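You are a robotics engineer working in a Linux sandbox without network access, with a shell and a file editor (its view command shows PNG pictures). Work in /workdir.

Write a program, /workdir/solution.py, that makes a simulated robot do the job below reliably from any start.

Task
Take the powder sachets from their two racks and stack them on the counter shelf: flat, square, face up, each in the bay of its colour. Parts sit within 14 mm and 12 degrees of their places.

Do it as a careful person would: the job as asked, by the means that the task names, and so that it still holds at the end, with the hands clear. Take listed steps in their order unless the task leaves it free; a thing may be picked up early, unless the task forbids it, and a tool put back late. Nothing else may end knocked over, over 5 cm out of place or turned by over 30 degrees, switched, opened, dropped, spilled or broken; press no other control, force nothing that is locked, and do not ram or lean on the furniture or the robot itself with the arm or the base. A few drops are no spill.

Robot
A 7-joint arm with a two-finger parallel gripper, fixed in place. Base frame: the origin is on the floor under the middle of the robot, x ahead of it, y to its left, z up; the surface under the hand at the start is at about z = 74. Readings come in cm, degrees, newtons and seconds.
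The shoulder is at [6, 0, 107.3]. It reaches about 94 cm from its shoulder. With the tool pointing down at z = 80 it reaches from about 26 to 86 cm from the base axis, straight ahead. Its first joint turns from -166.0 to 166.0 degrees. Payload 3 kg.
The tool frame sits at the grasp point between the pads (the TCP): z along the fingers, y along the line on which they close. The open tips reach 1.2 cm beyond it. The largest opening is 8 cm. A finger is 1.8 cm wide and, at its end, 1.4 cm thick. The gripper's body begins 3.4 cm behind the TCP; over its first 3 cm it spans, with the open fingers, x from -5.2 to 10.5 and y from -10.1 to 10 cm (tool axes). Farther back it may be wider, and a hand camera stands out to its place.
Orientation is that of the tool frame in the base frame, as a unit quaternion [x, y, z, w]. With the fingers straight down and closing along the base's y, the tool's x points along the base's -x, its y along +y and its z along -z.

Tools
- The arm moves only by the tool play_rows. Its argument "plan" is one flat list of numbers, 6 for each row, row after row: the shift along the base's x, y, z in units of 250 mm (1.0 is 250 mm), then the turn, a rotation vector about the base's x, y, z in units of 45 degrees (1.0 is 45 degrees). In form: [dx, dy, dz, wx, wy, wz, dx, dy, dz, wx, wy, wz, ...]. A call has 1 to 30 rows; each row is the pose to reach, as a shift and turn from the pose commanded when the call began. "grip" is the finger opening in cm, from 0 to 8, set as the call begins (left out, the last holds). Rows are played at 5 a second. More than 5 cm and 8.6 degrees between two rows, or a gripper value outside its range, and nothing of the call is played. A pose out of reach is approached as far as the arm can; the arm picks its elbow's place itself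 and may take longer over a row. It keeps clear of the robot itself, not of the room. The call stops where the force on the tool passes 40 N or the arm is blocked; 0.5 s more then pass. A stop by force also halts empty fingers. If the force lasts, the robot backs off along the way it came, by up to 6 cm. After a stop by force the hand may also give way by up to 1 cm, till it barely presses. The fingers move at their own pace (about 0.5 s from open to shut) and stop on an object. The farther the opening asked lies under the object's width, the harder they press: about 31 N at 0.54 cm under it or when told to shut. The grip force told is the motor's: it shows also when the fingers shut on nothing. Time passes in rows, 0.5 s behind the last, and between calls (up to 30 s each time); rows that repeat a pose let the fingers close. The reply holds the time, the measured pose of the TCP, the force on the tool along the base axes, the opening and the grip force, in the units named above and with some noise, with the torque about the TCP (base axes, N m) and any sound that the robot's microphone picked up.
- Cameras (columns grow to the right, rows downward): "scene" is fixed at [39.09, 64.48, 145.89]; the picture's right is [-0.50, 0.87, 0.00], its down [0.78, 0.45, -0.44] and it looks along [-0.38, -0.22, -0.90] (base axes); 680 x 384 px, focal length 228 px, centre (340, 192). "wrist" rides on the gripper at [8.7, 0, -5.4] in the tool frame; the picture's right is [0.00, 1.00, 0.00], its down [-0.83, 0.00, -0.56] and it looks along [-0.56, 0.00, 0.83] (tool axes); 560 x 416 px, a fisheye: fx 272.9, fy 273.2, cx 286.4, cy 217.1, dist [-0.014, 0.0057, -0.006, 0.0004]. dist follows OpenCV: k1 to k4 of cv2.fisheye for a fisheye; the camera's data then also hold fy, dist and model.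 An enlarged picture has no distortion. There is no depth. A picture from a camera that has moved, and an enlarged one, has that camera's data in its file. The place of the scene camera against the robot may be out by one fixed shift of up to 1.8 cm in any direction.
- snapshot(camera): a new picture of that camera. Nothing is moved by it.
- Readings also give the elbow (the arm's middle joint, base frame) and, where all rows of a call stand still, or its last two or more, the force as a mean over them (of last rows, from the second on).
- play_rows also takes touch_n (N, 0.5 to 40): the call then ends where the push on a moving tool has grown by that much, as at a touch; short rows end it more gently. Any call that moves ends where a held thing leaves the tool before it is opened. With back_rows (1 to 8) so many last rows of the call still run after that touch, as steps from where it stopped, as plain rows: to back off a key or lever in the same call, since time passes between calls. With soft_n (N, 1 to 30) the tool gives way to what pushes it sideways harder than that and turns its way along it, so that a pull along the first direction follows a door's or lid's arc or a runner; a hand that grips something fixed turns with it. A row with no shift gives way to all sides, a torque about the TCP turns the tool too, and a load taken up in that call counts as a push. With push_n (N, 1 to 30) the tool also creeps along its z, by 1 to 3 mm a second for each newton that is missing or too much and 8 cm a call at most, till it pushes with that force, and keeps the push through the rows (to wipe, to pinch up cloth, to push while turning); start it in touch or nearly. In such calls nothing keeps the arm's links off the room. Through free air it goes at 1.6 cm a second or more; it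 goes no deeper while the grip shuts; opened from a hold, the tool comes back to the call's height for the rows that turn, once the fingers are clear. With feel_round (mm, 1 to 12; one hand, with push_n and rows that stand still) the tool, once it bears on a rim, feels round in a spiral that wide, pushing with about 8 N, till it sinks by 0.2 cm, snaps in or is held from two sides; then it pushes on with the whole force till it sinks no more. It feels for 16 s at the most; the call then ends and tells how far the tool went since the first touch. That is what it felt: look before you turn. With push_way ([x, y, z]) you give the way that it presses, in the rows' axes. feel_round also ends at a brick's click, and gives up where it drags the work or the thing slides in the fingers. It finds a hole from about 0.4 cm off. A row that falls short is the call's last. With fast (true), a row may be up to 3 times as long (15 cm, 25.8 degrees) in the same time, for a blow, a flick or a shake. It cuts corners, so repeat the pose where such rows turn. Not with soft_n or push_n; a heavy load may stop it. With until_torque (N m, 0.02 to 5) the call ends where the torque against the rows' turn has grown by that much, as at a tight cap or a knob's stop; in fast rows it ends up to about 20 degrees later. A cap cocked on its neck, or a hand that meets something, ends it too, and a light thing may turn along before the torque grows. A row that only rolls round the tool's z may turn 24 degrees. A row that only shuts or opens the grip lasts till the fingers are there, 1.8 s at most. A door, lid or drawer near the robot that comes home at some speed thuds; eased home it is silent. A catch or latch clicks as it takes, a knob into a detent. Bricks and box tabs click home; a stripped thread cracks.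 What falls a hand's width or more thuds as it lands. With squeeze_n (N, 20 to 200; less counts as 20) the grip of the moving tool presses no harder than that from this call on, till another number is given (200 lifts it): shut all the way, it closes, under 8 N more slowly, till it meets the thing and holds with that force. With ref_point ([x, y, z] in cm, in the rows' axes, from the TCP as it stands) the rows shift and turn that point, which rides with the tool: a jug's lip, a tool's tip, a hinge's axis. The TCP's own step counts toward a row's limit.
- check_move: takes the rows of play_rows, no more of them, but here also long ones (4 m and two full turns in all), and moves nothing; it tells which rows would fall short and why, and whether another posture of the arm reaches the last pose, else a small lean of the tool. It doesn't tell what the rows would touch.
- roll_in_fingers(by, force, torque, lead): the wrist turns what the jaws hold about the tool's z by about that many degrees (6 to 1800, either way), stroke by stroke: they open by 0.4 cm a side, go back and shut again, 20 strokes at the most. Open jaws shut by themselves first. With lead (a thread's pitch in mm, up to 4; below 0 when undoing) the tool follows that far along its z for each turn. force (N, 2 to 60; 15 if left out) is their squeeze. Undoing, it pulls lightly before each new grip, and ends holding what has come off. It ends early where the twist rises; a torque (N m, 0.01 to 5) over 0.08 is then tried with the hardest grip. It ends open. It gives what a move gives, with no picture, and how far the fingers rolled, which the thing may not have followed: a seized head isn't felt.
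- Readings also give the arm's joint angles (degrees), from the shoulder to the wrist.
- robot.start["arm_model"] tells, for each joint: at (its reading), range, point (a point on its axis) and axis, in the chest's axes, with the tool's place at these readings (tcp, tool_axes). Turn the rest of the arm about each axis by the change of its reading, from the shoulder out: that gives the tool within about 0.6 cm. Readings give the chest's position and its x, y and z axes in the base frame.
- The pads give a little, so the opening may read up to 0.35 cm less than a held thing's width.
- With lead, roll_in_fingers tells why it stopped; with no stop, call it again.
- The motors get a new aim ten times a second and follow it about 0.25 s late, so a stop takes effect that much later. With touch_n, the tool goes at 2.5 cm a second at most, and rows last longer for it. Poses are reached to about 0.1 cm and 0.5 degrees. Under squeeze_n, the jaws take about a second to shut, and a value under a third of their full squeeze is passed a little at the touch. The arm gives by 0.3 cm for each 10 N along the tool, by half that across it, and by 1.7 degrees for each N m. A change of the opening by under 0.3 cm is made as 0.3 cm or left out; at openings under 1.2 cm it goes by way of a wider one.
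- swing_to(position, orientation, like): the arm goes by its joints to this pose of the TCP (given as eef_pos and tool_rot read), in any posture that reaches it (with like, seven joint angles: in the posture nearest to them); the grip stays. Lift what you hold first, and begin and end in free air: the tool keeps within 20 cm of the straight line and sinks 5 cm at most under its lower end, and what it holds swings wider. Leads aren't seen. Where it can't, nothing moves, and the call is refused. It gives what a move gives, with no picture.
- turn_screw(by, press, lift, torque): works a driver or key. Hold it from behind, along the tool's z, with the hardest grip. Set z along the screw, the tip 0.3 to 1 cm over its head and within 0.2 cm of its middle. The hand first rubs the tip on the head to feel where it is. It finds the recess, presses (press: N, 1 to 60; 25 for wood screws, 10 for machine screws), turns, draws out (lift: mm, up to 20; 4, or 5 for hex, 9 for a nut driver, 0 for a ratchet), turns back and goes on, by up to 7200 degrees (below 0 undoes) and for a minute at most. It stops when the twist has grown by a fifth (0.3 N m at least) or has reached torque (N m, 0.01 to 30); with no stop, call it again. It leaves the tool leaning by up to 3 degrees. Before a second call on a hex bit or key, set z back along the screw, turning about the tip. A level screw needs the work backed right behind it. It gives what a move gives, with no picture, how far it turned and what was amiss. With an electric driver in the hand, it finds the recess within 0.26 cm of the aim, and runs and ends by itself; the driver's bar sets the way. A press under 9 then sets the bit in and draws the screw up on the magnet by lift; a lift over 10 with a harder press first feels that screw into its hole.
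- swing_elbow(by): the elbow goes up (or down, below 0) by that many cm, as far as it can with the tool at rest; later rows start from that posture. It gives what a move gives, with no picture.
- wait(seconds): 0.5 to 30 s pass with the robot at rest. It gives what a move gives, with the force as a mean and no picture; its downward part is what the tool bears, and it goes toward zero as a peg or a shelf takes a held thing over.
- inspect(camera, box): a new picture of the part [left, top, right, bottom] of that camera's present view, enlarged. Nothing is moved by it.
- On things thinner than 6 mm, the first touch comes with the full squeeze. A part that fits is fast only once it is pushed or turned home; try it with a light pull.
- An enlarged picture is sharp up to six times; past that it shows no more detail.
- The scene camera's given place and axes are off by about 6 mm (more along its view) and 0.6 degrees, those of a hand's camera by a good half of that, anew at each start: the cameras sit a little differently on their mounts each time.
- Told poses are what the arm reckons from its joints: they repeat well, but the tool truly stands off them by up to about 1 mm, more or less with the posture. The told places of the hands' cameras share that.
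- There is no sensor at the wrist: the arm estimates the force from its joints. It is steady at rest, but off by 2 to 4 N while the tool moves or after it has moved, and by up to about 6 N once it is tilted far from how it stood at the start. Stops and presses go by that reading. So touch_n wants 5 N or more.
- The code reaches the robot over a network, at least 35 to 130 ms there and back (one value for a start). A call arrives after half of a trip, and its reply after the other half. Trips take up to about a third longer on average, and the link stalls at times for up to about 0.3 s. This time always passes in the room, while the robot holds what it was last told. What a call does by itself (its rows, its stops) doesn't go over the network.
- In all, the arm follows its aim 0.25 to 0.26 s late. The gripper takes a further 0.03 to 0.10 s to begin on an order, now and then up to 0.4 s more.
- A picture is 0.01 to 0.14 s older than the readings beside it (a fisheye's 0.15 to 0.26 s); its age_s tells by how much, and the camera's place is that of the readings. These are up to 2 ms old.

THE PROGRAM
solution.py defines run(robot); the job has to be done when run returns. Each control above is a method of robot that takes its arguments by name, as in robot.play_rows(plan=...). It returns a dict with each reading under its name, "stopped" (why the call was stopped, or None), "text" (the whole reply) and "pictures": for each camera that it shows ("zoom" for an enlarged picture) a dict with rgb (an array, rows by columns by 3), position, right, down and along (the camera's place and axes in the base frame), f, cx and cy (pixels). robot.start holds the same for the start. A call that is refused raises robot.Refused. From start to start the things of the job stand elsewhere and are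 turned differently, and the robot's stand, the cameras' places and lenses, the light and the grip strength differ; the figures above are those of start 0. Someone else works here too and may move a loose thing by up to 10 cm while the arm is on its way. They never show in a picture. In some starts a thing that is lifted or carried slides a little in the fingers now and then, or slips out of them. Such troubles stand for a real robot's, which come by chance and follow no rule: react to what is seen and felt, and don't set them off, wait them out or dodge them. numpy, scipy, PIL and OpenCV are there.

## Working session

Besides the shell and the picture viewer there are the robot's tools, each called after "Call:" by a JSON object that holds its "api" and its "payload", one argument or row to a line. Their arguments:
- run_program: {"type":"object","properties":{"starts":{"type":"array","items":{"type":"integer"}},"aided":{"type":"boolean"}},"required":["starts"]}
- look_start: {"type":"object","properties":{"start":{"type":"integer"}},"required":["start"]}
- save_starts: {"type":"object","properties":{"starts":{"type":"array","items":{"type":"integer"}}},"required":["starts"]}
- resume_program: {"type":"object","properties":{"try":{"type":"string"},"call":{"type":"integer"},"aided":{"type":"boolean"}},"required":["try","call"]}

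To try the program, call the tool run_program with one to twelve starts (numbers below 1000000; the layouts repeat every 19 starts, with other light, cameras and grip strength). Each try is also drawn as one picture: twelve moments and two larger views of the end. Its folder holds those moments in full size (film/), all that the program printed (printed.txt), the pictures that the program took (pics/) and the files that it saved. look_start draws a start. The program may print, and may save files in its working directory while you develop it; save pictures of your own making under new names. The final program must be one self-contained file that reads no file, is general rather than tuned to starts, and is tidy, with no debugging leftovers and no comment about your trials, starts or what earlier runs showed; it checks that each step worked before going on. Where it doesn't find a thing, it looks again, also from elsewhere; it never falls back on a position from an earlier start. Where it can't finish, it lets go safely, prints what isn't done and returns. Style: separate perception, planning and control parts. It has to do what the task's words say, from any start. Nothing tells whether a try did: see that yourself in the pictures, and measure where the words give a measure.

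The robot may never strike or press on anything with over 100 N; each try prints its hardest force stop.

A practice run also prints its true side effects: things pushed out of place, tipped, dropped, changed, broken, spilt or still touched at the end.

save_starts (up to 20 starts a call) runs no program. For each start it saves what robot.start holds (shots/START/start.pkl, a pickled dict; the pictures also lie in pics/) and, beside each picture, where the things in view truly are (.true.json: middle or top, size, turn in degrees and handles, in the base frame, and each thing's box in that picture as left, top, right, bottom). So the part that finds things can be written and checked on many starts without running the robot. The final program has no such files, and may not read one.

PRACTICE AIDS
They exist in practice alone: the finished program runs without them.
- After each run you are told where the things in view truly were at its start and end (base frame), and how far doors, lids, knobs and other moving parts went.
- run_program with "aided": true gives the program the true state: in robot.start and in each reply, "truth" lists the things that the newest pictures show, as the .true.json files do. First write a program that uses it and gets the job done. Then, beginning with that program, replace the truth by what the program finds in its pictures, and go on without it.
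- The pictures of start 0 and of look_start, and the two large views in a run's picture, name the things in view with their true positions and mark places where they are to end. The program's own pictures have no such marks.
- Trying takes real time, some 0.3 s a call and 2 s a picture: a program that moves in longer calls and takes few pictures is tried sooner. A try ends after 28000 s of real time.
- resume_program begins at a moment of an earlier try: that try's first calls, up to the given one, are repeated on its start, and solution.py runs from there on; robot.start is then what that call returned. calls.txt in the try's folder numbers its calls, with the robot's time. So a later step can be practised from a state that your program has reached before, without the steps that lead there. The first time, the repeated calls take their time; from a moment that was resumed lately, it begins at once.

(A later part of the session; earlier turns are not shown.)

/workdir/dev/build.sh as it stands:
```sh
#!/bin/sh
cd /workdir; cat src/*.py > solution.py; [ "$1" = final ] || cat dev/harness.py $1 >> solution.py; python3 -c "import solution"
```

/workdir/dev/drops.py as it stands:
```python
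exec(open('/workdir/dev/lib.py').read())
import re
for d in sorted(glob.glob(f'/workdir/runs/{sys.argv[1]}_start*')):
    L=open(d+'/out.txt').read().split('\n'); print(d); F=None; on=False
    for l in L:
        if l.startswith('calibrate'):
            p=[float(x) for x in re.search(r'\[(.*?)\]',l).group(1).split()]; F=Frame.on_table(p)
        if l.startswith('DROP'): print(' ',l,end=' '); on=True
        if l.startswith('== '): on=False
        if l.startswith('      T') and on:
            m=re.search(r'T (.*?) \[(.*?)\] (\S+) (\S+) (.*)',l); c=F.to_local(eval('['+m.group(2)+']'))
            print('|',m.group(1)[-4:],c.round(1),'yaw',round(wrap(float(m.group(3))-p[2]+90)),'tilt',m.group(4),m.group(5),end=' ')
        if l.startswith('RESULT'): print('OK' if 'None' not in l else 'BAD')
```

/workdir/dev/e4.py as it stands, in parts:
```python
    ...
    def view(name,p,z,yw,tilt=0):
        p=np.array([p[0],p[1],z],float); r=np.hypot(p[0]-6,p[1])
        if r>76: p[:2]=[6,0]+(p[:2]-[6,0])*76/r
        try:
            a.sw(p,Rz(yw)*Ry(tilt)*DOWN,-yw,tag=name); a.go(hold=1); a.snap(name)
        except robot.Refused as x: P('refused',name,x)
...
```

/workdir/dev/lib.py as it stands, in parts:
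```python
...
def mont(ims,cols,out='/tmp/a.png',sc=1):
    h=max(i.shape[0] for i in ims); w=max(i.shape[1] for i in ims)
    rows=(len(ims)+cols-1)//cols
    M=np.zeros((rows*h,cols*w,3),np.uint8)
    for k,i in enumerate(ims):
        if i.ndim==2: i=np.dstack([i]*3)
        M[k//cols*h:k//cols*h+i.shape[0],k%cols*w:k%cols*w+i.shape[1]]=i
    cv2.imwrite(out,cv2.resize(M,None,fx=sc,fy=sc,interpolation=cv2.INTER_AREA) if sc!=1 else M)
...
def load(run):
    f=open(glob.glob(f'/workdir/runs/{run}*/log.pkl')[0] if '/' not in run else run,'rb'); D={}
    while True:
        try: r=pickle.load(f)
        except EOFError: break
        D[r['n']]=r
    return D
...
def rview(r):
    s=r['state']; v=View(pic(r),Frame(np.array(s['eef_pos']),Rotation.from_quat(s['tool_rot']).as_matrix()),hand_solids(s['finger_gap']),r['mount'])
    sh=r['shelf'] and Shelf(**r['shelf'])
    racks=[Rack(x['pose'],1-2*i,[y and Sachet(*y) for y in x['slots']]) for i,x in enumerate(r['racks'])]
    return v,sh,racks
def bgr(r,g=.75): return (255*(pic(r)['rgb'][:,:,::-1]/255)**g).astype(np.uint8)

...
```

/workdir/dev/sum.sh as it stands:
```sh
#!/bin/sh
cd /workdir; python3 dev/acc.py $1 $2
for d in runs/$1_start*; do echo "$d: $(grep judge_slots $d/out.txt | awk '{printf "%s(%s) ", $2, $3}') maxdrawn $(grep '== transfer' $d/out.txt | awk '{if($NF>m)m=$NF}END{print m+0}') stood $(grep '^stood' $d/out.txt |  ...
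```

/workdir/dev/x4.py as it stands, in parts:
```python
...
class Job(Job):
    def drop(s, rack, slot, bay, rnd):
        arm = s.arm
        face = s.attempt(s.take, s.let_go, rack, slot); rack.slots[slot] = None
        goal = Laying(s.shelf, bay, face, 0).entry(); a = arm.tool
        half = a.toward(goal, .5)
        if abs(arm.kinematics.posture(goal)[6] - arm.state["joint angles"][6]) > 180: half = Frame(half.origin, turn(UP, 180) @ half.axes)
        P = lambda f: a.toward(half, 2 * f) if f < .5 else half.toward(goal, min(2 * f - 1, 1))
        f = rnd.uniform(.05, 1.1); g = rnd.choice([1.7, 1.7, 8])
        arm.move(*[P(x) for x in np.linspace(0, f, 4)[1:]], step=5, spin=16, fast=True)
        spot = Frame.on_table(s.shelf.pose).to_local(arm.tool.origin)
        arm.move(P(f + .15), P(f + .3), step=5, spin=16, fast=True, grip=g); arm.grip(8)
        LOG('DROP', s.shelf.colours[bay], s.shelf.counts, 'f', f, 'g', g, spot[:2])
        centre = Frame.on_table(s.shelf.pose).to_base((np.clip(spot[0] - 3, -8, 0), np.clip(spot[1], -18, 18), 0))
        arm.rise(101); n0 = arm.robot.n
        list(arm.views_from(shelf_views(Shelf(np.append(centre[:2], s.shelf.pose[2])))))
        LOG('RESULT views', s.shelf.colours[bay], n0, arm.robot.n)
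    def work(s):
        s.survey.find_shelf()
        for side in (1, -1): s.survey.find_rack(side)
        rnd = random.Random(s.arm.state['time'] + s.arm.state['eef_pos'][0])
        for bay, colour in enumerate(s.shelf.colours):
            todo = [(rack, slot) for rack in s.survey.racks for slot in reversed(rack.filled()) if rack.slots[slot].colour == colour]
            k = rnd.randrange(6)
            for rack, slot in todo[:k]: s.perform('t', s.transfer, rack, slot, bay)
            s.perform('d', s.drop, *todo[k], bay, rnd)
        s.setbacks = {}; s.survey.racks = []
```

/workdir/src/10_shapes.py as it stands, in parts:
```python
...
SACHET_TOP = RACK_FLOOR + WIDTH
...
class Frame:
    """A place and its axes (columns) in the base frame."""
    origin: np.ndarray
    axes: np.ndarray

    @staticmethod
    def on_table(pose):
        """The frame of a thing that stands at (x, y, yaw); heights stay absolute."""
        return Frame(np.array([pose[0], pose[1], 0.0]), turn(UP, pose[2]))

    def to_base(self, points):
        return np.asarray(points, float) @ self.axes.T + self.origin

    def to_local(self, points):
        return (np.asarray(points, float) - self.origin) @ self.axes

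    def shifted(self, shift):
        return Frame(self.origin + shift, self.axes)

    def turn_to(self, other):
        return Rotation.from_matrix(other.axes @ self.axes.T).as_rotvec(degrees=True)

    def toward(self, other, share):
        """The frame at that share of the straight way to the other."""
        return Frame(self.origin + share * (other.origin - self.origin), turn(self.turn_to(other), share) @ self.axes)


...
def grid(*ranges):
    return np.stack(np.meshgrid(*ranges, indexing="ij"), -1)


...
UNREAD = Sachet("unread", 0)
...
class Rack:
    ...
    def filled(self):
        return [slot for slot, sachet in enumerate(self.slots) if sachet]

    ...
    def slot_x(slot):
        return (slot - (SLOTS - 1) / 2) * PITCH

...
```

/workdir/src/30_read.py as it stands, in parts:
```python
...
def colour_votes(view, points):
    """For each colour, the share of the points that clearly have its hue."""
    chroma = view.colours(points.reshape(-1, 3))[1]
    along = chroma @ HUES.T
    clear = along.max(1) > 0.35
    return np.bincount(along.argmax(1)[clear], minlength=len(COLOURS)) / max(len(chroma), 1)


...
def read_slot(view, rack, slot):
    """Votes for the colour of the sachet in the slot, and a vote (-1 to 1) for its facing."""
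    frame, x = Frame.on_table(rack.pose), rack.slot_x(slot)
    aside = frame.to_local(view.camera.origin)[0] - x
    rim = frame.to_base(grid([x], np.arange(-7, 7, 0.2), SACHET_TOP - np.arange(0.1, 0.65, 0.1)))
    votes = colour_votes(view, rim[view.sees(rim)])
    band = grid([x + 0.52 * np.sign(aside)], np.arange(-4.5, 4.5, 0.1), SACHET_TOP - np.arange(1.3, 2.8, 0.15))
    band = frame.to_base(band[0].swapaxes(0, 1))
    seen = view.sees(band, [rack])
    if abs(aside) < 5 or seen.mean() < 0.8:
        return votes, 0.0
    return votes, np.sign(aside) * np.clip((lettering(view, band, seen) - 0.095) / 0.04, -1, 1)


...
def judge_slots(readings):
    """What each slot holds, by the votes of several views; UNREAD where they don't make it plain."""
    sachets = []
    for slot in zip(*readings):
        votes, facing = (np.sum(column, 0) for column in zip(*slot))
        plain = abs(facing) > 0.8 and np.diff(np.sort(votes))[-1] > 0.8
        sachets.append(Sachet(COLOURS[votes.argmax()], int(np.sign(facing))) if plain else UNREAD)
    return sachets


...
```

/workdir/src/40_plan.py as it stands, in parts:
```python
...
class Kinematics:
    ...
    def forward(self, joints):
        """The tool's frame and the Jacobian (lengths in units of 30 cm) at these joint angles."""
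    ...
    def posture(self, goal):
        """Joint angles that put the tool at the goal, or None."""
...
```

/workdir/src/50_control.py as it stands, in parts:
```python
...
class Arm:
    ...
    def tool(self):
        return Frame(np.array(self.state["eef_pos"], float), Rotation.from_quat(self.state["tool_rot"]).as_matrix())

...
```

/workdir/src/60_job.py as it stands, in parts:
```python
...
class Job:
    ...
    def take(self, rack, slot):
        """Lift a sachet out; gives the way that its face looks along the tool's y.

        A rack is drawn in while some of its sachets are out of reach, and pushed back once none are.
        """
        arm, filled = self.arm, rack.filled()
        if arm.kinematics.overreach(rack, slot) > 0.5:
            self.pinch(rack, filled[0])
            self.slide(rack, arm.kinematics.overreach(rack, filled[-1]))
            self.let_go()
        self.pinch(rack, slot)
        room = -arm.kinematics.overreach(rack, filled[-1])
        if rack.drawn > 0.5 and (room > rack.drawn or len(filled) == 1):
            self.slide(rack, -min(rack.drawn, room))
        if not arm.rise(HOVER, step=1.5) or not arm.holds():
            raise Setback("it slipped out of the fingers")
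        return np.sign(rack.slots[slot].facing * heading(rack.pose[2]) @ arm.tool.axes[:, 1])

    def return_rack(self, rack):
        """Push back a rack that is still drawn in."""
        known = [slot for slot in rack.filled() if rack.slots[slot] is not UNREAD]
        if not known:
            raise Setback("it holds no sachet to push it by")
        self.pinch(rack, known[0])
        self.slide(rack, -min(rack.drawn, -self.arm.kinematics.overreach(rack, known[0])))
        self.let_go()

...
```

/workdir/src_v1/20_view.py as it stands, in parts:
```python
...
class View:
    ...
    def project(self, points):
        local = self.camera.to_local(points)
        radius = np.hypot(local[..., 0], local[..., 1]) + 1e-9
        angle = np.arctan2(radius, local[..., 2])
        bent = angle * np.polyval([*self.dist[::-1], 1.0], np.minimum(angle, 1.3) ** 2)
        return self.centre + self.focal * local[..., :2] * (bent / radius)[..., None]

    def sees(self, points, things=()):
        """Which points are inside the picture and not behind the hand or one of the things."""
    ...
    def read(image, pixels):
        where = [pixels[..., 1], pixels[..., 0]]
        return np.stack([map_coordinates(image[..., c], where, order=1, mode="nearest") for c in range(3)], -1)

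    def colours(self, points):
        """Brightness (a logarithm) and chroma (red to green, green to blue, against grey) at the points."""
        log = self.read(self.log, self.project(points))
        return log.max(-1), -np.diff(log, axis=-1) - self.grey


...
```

```bash
cd /workdir && python3 - <<'E'
exec(open('/workdir/dev/lib.py').read())
ims=[]
for run in ['018_start18','015_start9']:
    D=load(run); R=[r for r in D.values() if len(r['racks'])==1][:3]
    for r in R:
        v,sh,racks=rview(r); rack=racks[0]; F=Frame.on_table(rack.pose); im=bgr(r,.7)
        u=v.project(F.to_base([-12,0,83])).astype(int); x0=np.clip(u[0]-75,0,560-150); y0=np.clip(u[1]-130,0,416-240)
        ims.append(cv2.resize(im[y0:y0+240,x0:x0+150],None,fx=1.6,fy=1.6,interpolation=cv2.INTER_CUBIC))
        for slot in (0,1):
            rim=F.to_base(grid([rack.slot_x(slot)], np.arange(-7, 7, 0.2), SACHET_TOP - np.arange(0.1, 0.65, 0.1))); rim=rim[v.sees(rim)]
            if len(rim):
                c=v.colours(rim)[1]; print(run,slot,v.grey,np.percentile(c,[20,50,80],axis=0).T.round(2).tolist())
mont(ims,6)
E
```

```text
018_start18 0 [0.07 0.15] [[0.26, 0.35, 0.42], [0.02, 0.09, 0.19]]
018_start18 1 [0.07 0.15] [[0.26, 0.39, 0.46], [-0.32, -0.21, -0.11]]
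018_start18 0 [0.07 0.16] [[0.35, 0.51, 0.59], [-0.05, 0.03, 0.09]]
018_start18 1 [0.07 0.16] [[0.32, 0.38, 0.44], [-0.37, -0.31, -0.24]]
018_start18 0 [0.07 0.15] [[0.29, 0.47, 0.57], [-0.03, 0.06, 0.1]]
018_start18 1 [0.07 0.15] [[0.22, 0.29, 0.35], [-0.27, -0.21, -0.13]]
015_start9 0 [0.05 0.12] [[0.27, 0.35, 0.44], [-0.01, 0.1, 0.18]]
015_start9 1 [0.05 0.12] [[0.28, 0.43, 0.49], [-0.34, -0.21, -0.12]]
015_start9 0 [0.05 0.12] [[0.43, 0.58, 0.63], [0.0, 0.13, 0.21]]
015_start9 1 [0.05 0.12] [[0.35, 0.42, 0.48], [-0.39, -0.33, -0.23]]
015_start9 0 [0.05 0.12] [[0.35, 0.54, 0.6], [-0.03, 0.08, 0.17]]
015_start9 1 [0.05 0.12] [[0.2, 0.29, 0.34], [-0.25, -0.18, -0.11]]
```

View /tmp/a.png

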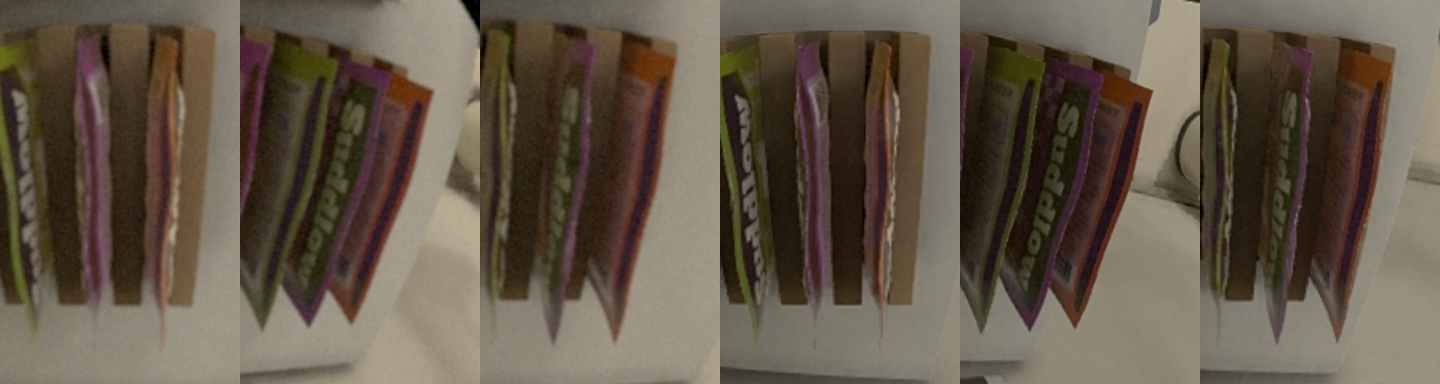

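```bash
cd /workdir && cat > /tmp/t1.py <<'E'
exec(open('/workdir/dev/lib.py').read())
truth=['OpGPOgOGP','gOPoGPGpO']
import collections
S=collections.defaultdict(list); TOT=collections.defaultdict(lambda:np.zeros(3))
runs=['018_start18','018_start1','015_start0','015_start9','015_start11','015_start12','015_start14','015_start16','013_start4','016_start13','016_start15','017_start17','017_start3','013_start6','013_start8','013_start10','009_start2','009_start5','009_start7']
for run in runs:
    D=load(run); cnt=collections.Counter()
    for r in list(D.values())[:22]:
        if not r['racks'] or r['state']['finger_gap']<7: continue
        v,sh,racks=rview(r); k=len(racks)-1; rack=racks[k]; frame=Frame.on_table(rack.pose)
        loc=frame.to_local(v.tool.origin)
        if abs(loc[1])>1 or loc[2]>97: continue
        cnt[k]+=1
        if cnt[k]>2: continue
        rack.slots=[UNREAD]*9
        for slot in range(9):
            x=rack.slot_x(slot); c='OPG'.index(truth[k][slot].upper())
            P={'old':grid([x], np.arange(-7, 7, 0.2), SACHET_TOP - np.arange(0.1, 0.65, 0.1)),
               'top':grid([x], np.arange(-7.4, 7.5, 0.2), SACHET_TOP - np.arange(0.0, 0.35, 0.1)),
               'ends':grid([x], np.outer([-1,1],np.arange(6.6,7.6,.15)).ravel(), SACHET_TOP - np.arange(0.2, 2.0, 0.15))}
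            P['both']=np.vstack([P['top'].reshape(-1,3),P['ends'].reshape(-1,3)])
            for name,p in P.items():
                p=frame.to_base(p); p=p[v.sees(p)]
                if len(p)==0: continue
                ch=v.colours(p)[1]; m=np.linalg.norm(ch,axis=1)>.35
                S[(name,'OPG'[c])]+=list(np.degrees(np.arctan2(ch[m,1],ch[m,0])))
                TOT[(name,run,k,slot,c)]+=colour_votes(v,p)
for k in sorted(S): print(k,len(S[k]),np.percentile(S[k],[2,10,25,50,75,90,98]).round())
for name in ('old','top','ends','both'):
    M=sorted((round(t[k[4]]-np.delete(t,k[4]).max(),2),k[1][9:],k[2],k[3]) for k,t in TOT.items() if k[0]==name)
    print(name,[(float(a),*b) for a,*b in M[:7]],np.median([m[0] for m in M]))
E
python3 /tmp/t1.py
```

```text
('both', 'G') 73958 [ 74.  82.  88.  94.  96.  98. 100.]
('both', 'O') 81923 [-2. 18. 32. 41. 49. 54. 59.]
('both', 'P') 77151 [-50. -49. -48. -44. -37. -29. -15.]
('ends', 'G') 26510 [ 70.  83.  88.  94.  96.  99. 100.]
('ends', 'O') 27821 [18. 25. 33. 44. 51. 55. 60.]
('ends', 'P') 25487 [-50. -49. -47. -45. -38. -30.  -7.]
('old', 'G') 72005 [74. 80. 86. 93. 96. 98. 99.]
('old', 'O') 82757 [-15.   2.  26.  39.  48.  55.  59.]
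('old', 'P') 78940 [-50. -49. -48. -44. -36. -28. -14.]
('top', 'G') 47448 [ 75.  81.  87.  94.  96.  98. 100.]
('top', 'O') 54102 [-5. 10. 30. 40. 47. 53. 58.]
('top', 'P') 51664 [-50. -49. -48. -44. -36. -29. -19.]
old [(0.26, '3', 0, 0), (0.42, '5', 1, 1), (0.42, '6', 0, 0), (0.43, '7', 1, 0), (0.45, '1', 0, 0), (0.45, '15', 0, 0), (0.45, '18', 0, 0)] 1.66
top [(0.49, '7', 1, 0), (0.67, '7', 1, 1), (0.68, '0', 1, 0), (0.71, '1', 0, 0), (0.71, '18', 0, 0), (0.74, '8', 0, 0), (0.77, '0', 0, 0)] 1.48
ends [(0.33, '1', 1, 5), (0.33, '18', 1, 5), (0.66, '7', 1, 0), (0.67, '1', 1, 0), (0.67, '18', 1, 0), (0.86, '13', 1, 5), (0.89, '7', 1, 5)] 1.36
both [(0.55, '7', 1, 0), (0.76, '1', 1, 0), (0.76, '18', 1, 0), (0.79, '7', 1, 1), (0.83, '0', 1, 0), (0.83, '7', 1, 2), (0.85, '7', 1, 6)] 1.42
```

```bash
cd /workdir && python3 - <<'E'
def sub(f,a,b):
    s=open(f).read(); assert s.count(a)==1,(f,a,s.count(a)); open(f,'w').write(s.replace(a,b))
sub('src/30_read.py','''    rim = frame.to_base(grid([x], np.arange(-7, 7, 0.2), SACHET_TOP - np.arange(0.1, 0.65, 0.1)))
    votes = colour_votes(view, rim[view.sees(rim)])
''','''    top = grid([x], np.arange(-7.4, 7.5, 0.2), SACHET_TOP - np.arange(0, 0.35, 0.1))
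    ends = grid([x], np.outer([-1, 1], np.arange(6.6, 7.6, 0.15)).ravel(), SACHET_TOP - np.arange(0.2, 2, 0.15))
    seams = frame.to_base(np.vstack([top.reshape(-1, 3), ends.reshape(-1, 3)]))
    votes = colour_votes(view, seams[view.sees(seams)])
''')
sub('src/30_read.py','np.diff(np.sort(votes))[-1] > 0.8','np.diff(np.sort(votes))[-1] > 0.65')
sub('src/10_shapes.py','''    @staticmethod
    def slot_x''','''    def known(self):
        return [slot for slot in self.filled() if self.slots[slot] is not UNREAD]

    @staticmethod
    def slot_x''')
sub('src/60_job.py','''        arm, filled = self.arm, rack.filled()
''','''        arm, filled = self.arm, rack.known()
''')
sub('src/60_job.py','''        known = [slot for slot in rack.filled() if rack.slots[slot] is not UNREAD]
''','''        known = rack.known()
''')
s=open('dev/x4.py').read()
s=s.replace('''        if abs(arm.kinematics.posture(goal)[6] - arm.state["joint angles"][6]) > 180:''','''        if half.axes[:,0] @ arm.kinematics.forward((arm.kinematics.posture(goal) + arm.state["joint angles"]) / 2)[0].axes[:,0] < 0:''')
open('dev/x4.py','w').write(s)
E
dev/build.sh dev/x4.py
```

```text
(no output)
```

Call:
{"api": "run_program", "payload": {
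  "starts": [1,18],
  "aided": true
}}

```text
start 1: the program ran to its end; ended at 414 s after 258 calls; force stops 0; side effects: none; picture: runs/019_start1/film.png
truly, at the start (base frame, cm): washing powder sachet middle [0.5, 47.7, 79.3], turned -45.0 degrees; washing powder sachet middle [2.9, 50.3, 79.3], turned -45.0 degrees; washing powder sachet middle [5.3, 52.8, 79.3], turned -45.0 degrees; washing powder sachet middle [7.7, 55.3, 79.3], turned -45.0 degrees; washing powder sachet middle [10.1, 57.8, 79.3], turned -45.0 degrees; washing powder sachet middle [12.6, 60.4, 79.3], turned -45.0 degrees; washing powder sachet middle [15.0, 62.9, 79.3], turned -45.0 degrees; washing powder sachet middle [17.4, 65.4, 79.3], turned -45.0 degrees; washing powder sachet middle [19.8, 67.9, 79.3], turned -45.0 degrees; washing powder sachet middle [53.3, 12.8, 79.3], turned 0.0 degrees; washing powder sachet middle [55.6, 15.4, 79.3], turned 0.0 degrees; washing powder sachet middle [57.9, 18.0, 79.3], turned 0.0 degrees; washing powder sachet middle [60.3, 20.6, 79.3], turned 0.0 degrees; washing powder sachet middle [62.6, 23.2, 79.3], turned 0.0 degrees; washing powder sachet middle [64.9, 25.8, 79.3], turned 0.0 degrees; washing powder sachet middle [67.3, 28.4, 79.3], turned 0.0 degrees
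truly, at the end (base frame, cm): washing powder sachet middle [25.8, 47.4, 78.4], turned -45.0 degrees; washing powder sachet middle [11.7, 36.5, 74.7], turned 143.0 degrees; washing powder sachet middle [13.9, 36.7, 76.2], turned 60.0 degrees; washing powder sachet middle [34.4, 38.9, 77.0], turned -45.0 degrees; washing powder sachet middle [26.2, 47.7, 77.0], turned -44.0 degrees; washing powder sachet middle [43.4, 31.1, 78.3], turned -45.0 degrees; washing powder sachet middle [25.5, 47.2, 75.5], turned -45.0 degrees; washing powder sachet middle [42.1, 32.0, 76.8], turned -45.0 degrees; washing powder sachet middle [33.9, 38.8, 75.5], turned -45.0 degrees; washing powder sachet middle [53.2, 12.7, 79.3], turned 49.0 degrees; washing powder sachet middle [55.6, 15.4, 79.3], turned 49.0 degrees; washing powder sachet middle [57.9, 18.0, 79.3], turned 49.0 degrees; washing powder sachet middle [37.3, 26.7, 76.8], turned -53.0 degrees; washing powder sachet middle [62.6, 23.2, 79.3], turned 49.0 degrees; washing powder sachet middle [64.9, 25.8, 79.3], turned 49.0 degrees; washing powder sachet middle [67.2, 28.4, 79.3], turned 49.0 degrees
Done: 8 sachets are stacked.

start 18: the program ran to its end; ended at 718 s after 456 calls; force stops 0; side effects: none; picture: runs/019_start18/film.png
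truly, at the start (base frame, cm): washing powder sachet middle [18.8, 54.2, 79.3], turned 0.0 degrees; washing powder sachet middle [21.3, 56.7, 79.3], turned 0.0 degrees; washing powder sachet middle [23.7, 59.2, 79.3], turned 0.0 degrees; washing powder sachet middle [26.2, 61.7, 79.3], turned 0.0 degrees; washing powder sachet middle [28.7, 64.2, 79.3], turned 0.0 degrees; washing powder sachet middle [31.1, 66.7, 79.3], turned 0.0 degrees; washing powder sachet middle [33.6, 69.2, 79.3], turned 0.0 degrees; washing powder sachet middle [36.0, 71.7, 79.3], turned 0.0 degrees; washing powder sachet middle [38.5, 74.2, 79.3], turned 0.0 degrees; washing powder sachet middle [61.4, 5.3, 79.3], turned 0.0 degrees; washing powder sachet middle [63.8, 7.8, 79.3], turned 0.0 degrees; washing powder sachet middle [66.3, 10.3, 79.3], turned 0.0 degrees; washing powder sachet middle [68.8, 12.7, 79.3], turned 0.0 degrees; washing powder sachet middle [71.2, 15.2, 79.3], turned 0.0 degrees; washing powder sachet middle [73.7, 17.7, 79.3], turned 0.0 degrees; washing powder sachet middle [76.2, 20.2, 79.3], turned 0.0 degrees
truly, at the end (base frame, cm): washing powder sachet middle [35.7, 43.6, 78.4], turned -43.0 degrees; washing powder sachet middle [45.4, 36.0, 80.3], turned -45.0 degrees; washing powder sachet middle [53.5, 26.9, 78.4], turned -45.0 degrees; washing powder sachet middle [44.3, 37.0, 78.8], turned -45.0 degrees; washing powder sachet middle [53.0, 27.5, 81.3], turned -45.0 degrees; washing powder sachet middle [42.8, 34.6, 76.3], turned -51.0 degrees; washing powder sachet middle [66.3, 15.2, 81.9], turned -135.0 degrees; washing powder sachet middle [36.4, 44.5, 81.3], turned -50.0 degrees; washing powder sachet middle [71.4, 15.4, 79.3], turned -135.0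 degrees; washing powder sachet middle [45.2, 36.0, 83.2], turned -46.0 degrees; washing powder sachet middle [53.9, 27.3, 79.9], turned -45.0 degrees; washing powder sachet middle [44.4, 37.1, 81.7], turned -45.0 degrees; washing powder sachet middle [35.8, 45.5, 79.9], turned -45.0 degrees; counter shelf middle [44.4, 35.8, 79.5], turned -45.0 degrees; slotted sachet rack middle [71.3, 15.3, 76.7], turned -45.0 degrees; square post middle [86.1, 7.6, 85.4], turned -45.0 degrees
Done: 14 sachets are stacked.
```

```bash
cd /workdir && python3 dev/drops.py 019; dev/sum.sh 019 -v; grep -m2 -A22 '== transfer' runs/019_start1/out.txt | cut -c1-140 | tail -24
```

```text
/workdir/runs/019_start1
  DROP orange [4, 0, 0] f 0.369 g 1.7 [  3.28 -16.27] OK
  DROP purple [4, 2, 0] f 0.242 g 1.7 [-10.72  21.93] | chet [-16.8  13.5  75.5] yaw -171 tilt 171 [73.5, 77.6] OK
  DROP green [4, 2, 2] f 0.12 g 1.7 [-9.37 24.27] | chet [-17.4  13.6  74.7] yaw -172 tilt 180 [74.0, 75.4] | chet [-15.7  12.1  76.2] yaw 105 tilt 180 [75.4, 76.9] OK
/workdir/runs/019_start18
  DROP orange [5, 0, 0] f 0.922 g 8 [-0.55  6.77] | chet [-2.3  0.2 76.3] yaw -6 tilt 8 [74.5, 78.2] OK
  DROP purple [5, 5, 0] f 0.067 g 8 [ -2.33 -31.56] | chet [  0.8 -29.8  81.9] yaw -90 tilt 32 [78.7, 85.0] OK
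  DROP green [5, 5, 4] f 0.98 g 8 [ -0.18 -14.2 ] | chet [  0.1 -11.9  81.3] yaw 0 tilt 0 [80.6, 82.0] OK
019_start1 n 8 worst 6.36 (2, 1) yaw 88 tilt 36
    0: -0.2,-0.8>-0.1,-0.7 | 1: +0.4,-0.8>+0.7,-0.8 | 2: +0.1,-0.9>+0.2,-0.8
    0: -0.1,-0.6>-0.2,-0.6 | 1: +0.3,-0.8>+0.3,-0.8
    1: +0.7,-0.6>-6.3,+0.5 | 2: +1.1,-0.7>+1.1,-0.7 | 3: -4.6,-1.8>-4.6,-1.8
019_start18 n 13 worst 2.12 (1, 1) yaw 6 tilt 8
    0: -0.2,-0.5>-0.2,-0.4 | 1: -0.7,-0.2>-0.7,+1.1 | 2: -0.8,-0.4>-0.8,-0.2 | 4: +0.2,-0.4>+0.4,-0.1
    1: -2.3,+0.2>-2.1,+0.4 | 2: +0.5,-0.7>+0.7,+1.0 | 3: +0.8,-0.7>+0.7,-0.5 | 5: +0.6,-0.3>+0.6,-0.3
    0: -0.4,-0.4>-0.4,-0.3 | 1: +0.2,-0.6>+0.2,-0.5 | 2: -0.0,-0.7>+0.1,-0.6 | 3: +0.5,-0.7>+0.6,-0.6 | 4: +0.1,+0.1>+0.1,+0.1
runs/019_start1: OpGPO?OGP(3) OpGPOgOGP(4) gOPoGPGpO(3)  maxdrawn 0 stood -0.05 1.961 offs  cpu 13.283
      1 posture !! NONE [ 12.36  49.11 102.  ]
      1 posture !! NONE [ 12.39  49.12 102.  ]
runs/019_start18: O?GPOgOGP(3) O?GPOgOGP(4) OpGPOgOGP(5) ?OPoG?GpO(3) gOPoGPGpO(4)  maxdrawn 2.581 stood -0.05 2.211 offs  cpu 23.334
      6 !! SETBACK the fingers met something on their way down
      1 !! SETBACK the right rack was not where expected
--
== transfer the left rack 4 0 [1, 0, 0] drawn 0.0
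   #56 swing 81.4 [10.13, 57.69, 96.03] F [0.7, -1.3, 0.1] g 4.18 0.1 q [86, 13, 0, 119, 0, 48, -51] 
   #58 pic
best_fit the left rack 0.84 [10.08 57.73 46.29] [-0.05  0.01 -0.04]
   #59 play_ 83.5 [10.01, 57.78, 90.15] F [0.6, -0.5, 0.6] g 2.28 0.0 q [88, 18, -2, 121, 1, 41, -51] 
   #60 play_ 86.9 [10.11, 57.7, 83.19] F [-1.1, -0.8, 0.3] g 2.28 0.0 q [87, 27, -1, 121, 1, 32, -51] 
   #61 play_ 89.1 [10.12, 57.74, 82.16] F [0.2, -2.2, 0.5] g 1.68 0.0 q [87, 28, -1, 121, 1, 31, -51] 
   #62 play_ 90.7 [10.12, 57.73, 82.15] F [0.4, -3.8, 0.1] g 1.28 19.9 q [87, 28, -1, 121, 1, 31, -51] 
   #63 pic
   #64 play_ 93.5 [10.09, 57.73, 96.0] F [-3.0, -1.2, -0.8] g 1.28 19.7 q [88, 13, -2, 119, 1, 48, -50] 
   #65 play_ 95.5 [26.49, 46.51, 96.01] F [-0.1, -0.8, 0.3] g 1.28 20.1 q [71, 5, -1, 129, -18, 54, -144] 
   #66 pic
      H [-0.07 -0.01  2.92] 74 9.7
best_fit the shelf 0.84 [33.58 39.36 45.12] [-0.04 -0.   -0.01]
   #67 play_ 97.5 [26.34, 46.5, 87.21] F [-0.9, -1.3, -1.6] g 1.28 19.8 q [75, 15, -6, 130, -19, 43, -140] 
   #68 play_ 100.7 [26.89, 46.1, 84.28] F [0.2, -0.7, -0.3] g 1.28 20.0 q [75, 19, -6, 131, -21, 39, -139] 
stood 0.531
   #69 play_ 102.3 [26.88, 46.1, 84.29] F [0.1, -0.7, 0.5] g 2.28 0.2 q [75, 19, -6, 131, -21, 39, -139] 
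   #70 play_ 104.3 [25.69, 47.26, 84.35] F [-0.1, -2.0, 1.0] g 2.28 0.1 q [64, 17, 3, 135, -2, 28, -156] 
   #71 play_ 106.9 [23.98, 48.8, 82.48] F [0.8, -0.6, 0.0] g 4.18 0.0 q [66, 21, 4, 133, -3, 26, -153] 
   #72 play_ 108.7 [24.01, 48.73, 99.56] F [0.2, 1.1, 1.5] g 4.18 0.0 q [63, 0, 7, 130, 0, 50, -155] 
   #74 pic
      T owder sachet [26.0, 47.5, 77.0] -45.0 0 [76.2, 77.7]
```

```bash
cd /workdir && sed -i 's/(lettering(view, band, seen) - 0.095) \/ 0.04/(lettering(view, band, seen) - 0.085) \/ 0.03/' src/30_read.py && sed -i 's/k = rnd.randrange(6)/k = rnd.randrange(5)/; s/f = rnd.uniform(.05, 1.1)/f = rnd.uniform(.05, 1.2)/' dev/x4.py && dev/build.sh dev/x4.py
```

```text
(no output)
```

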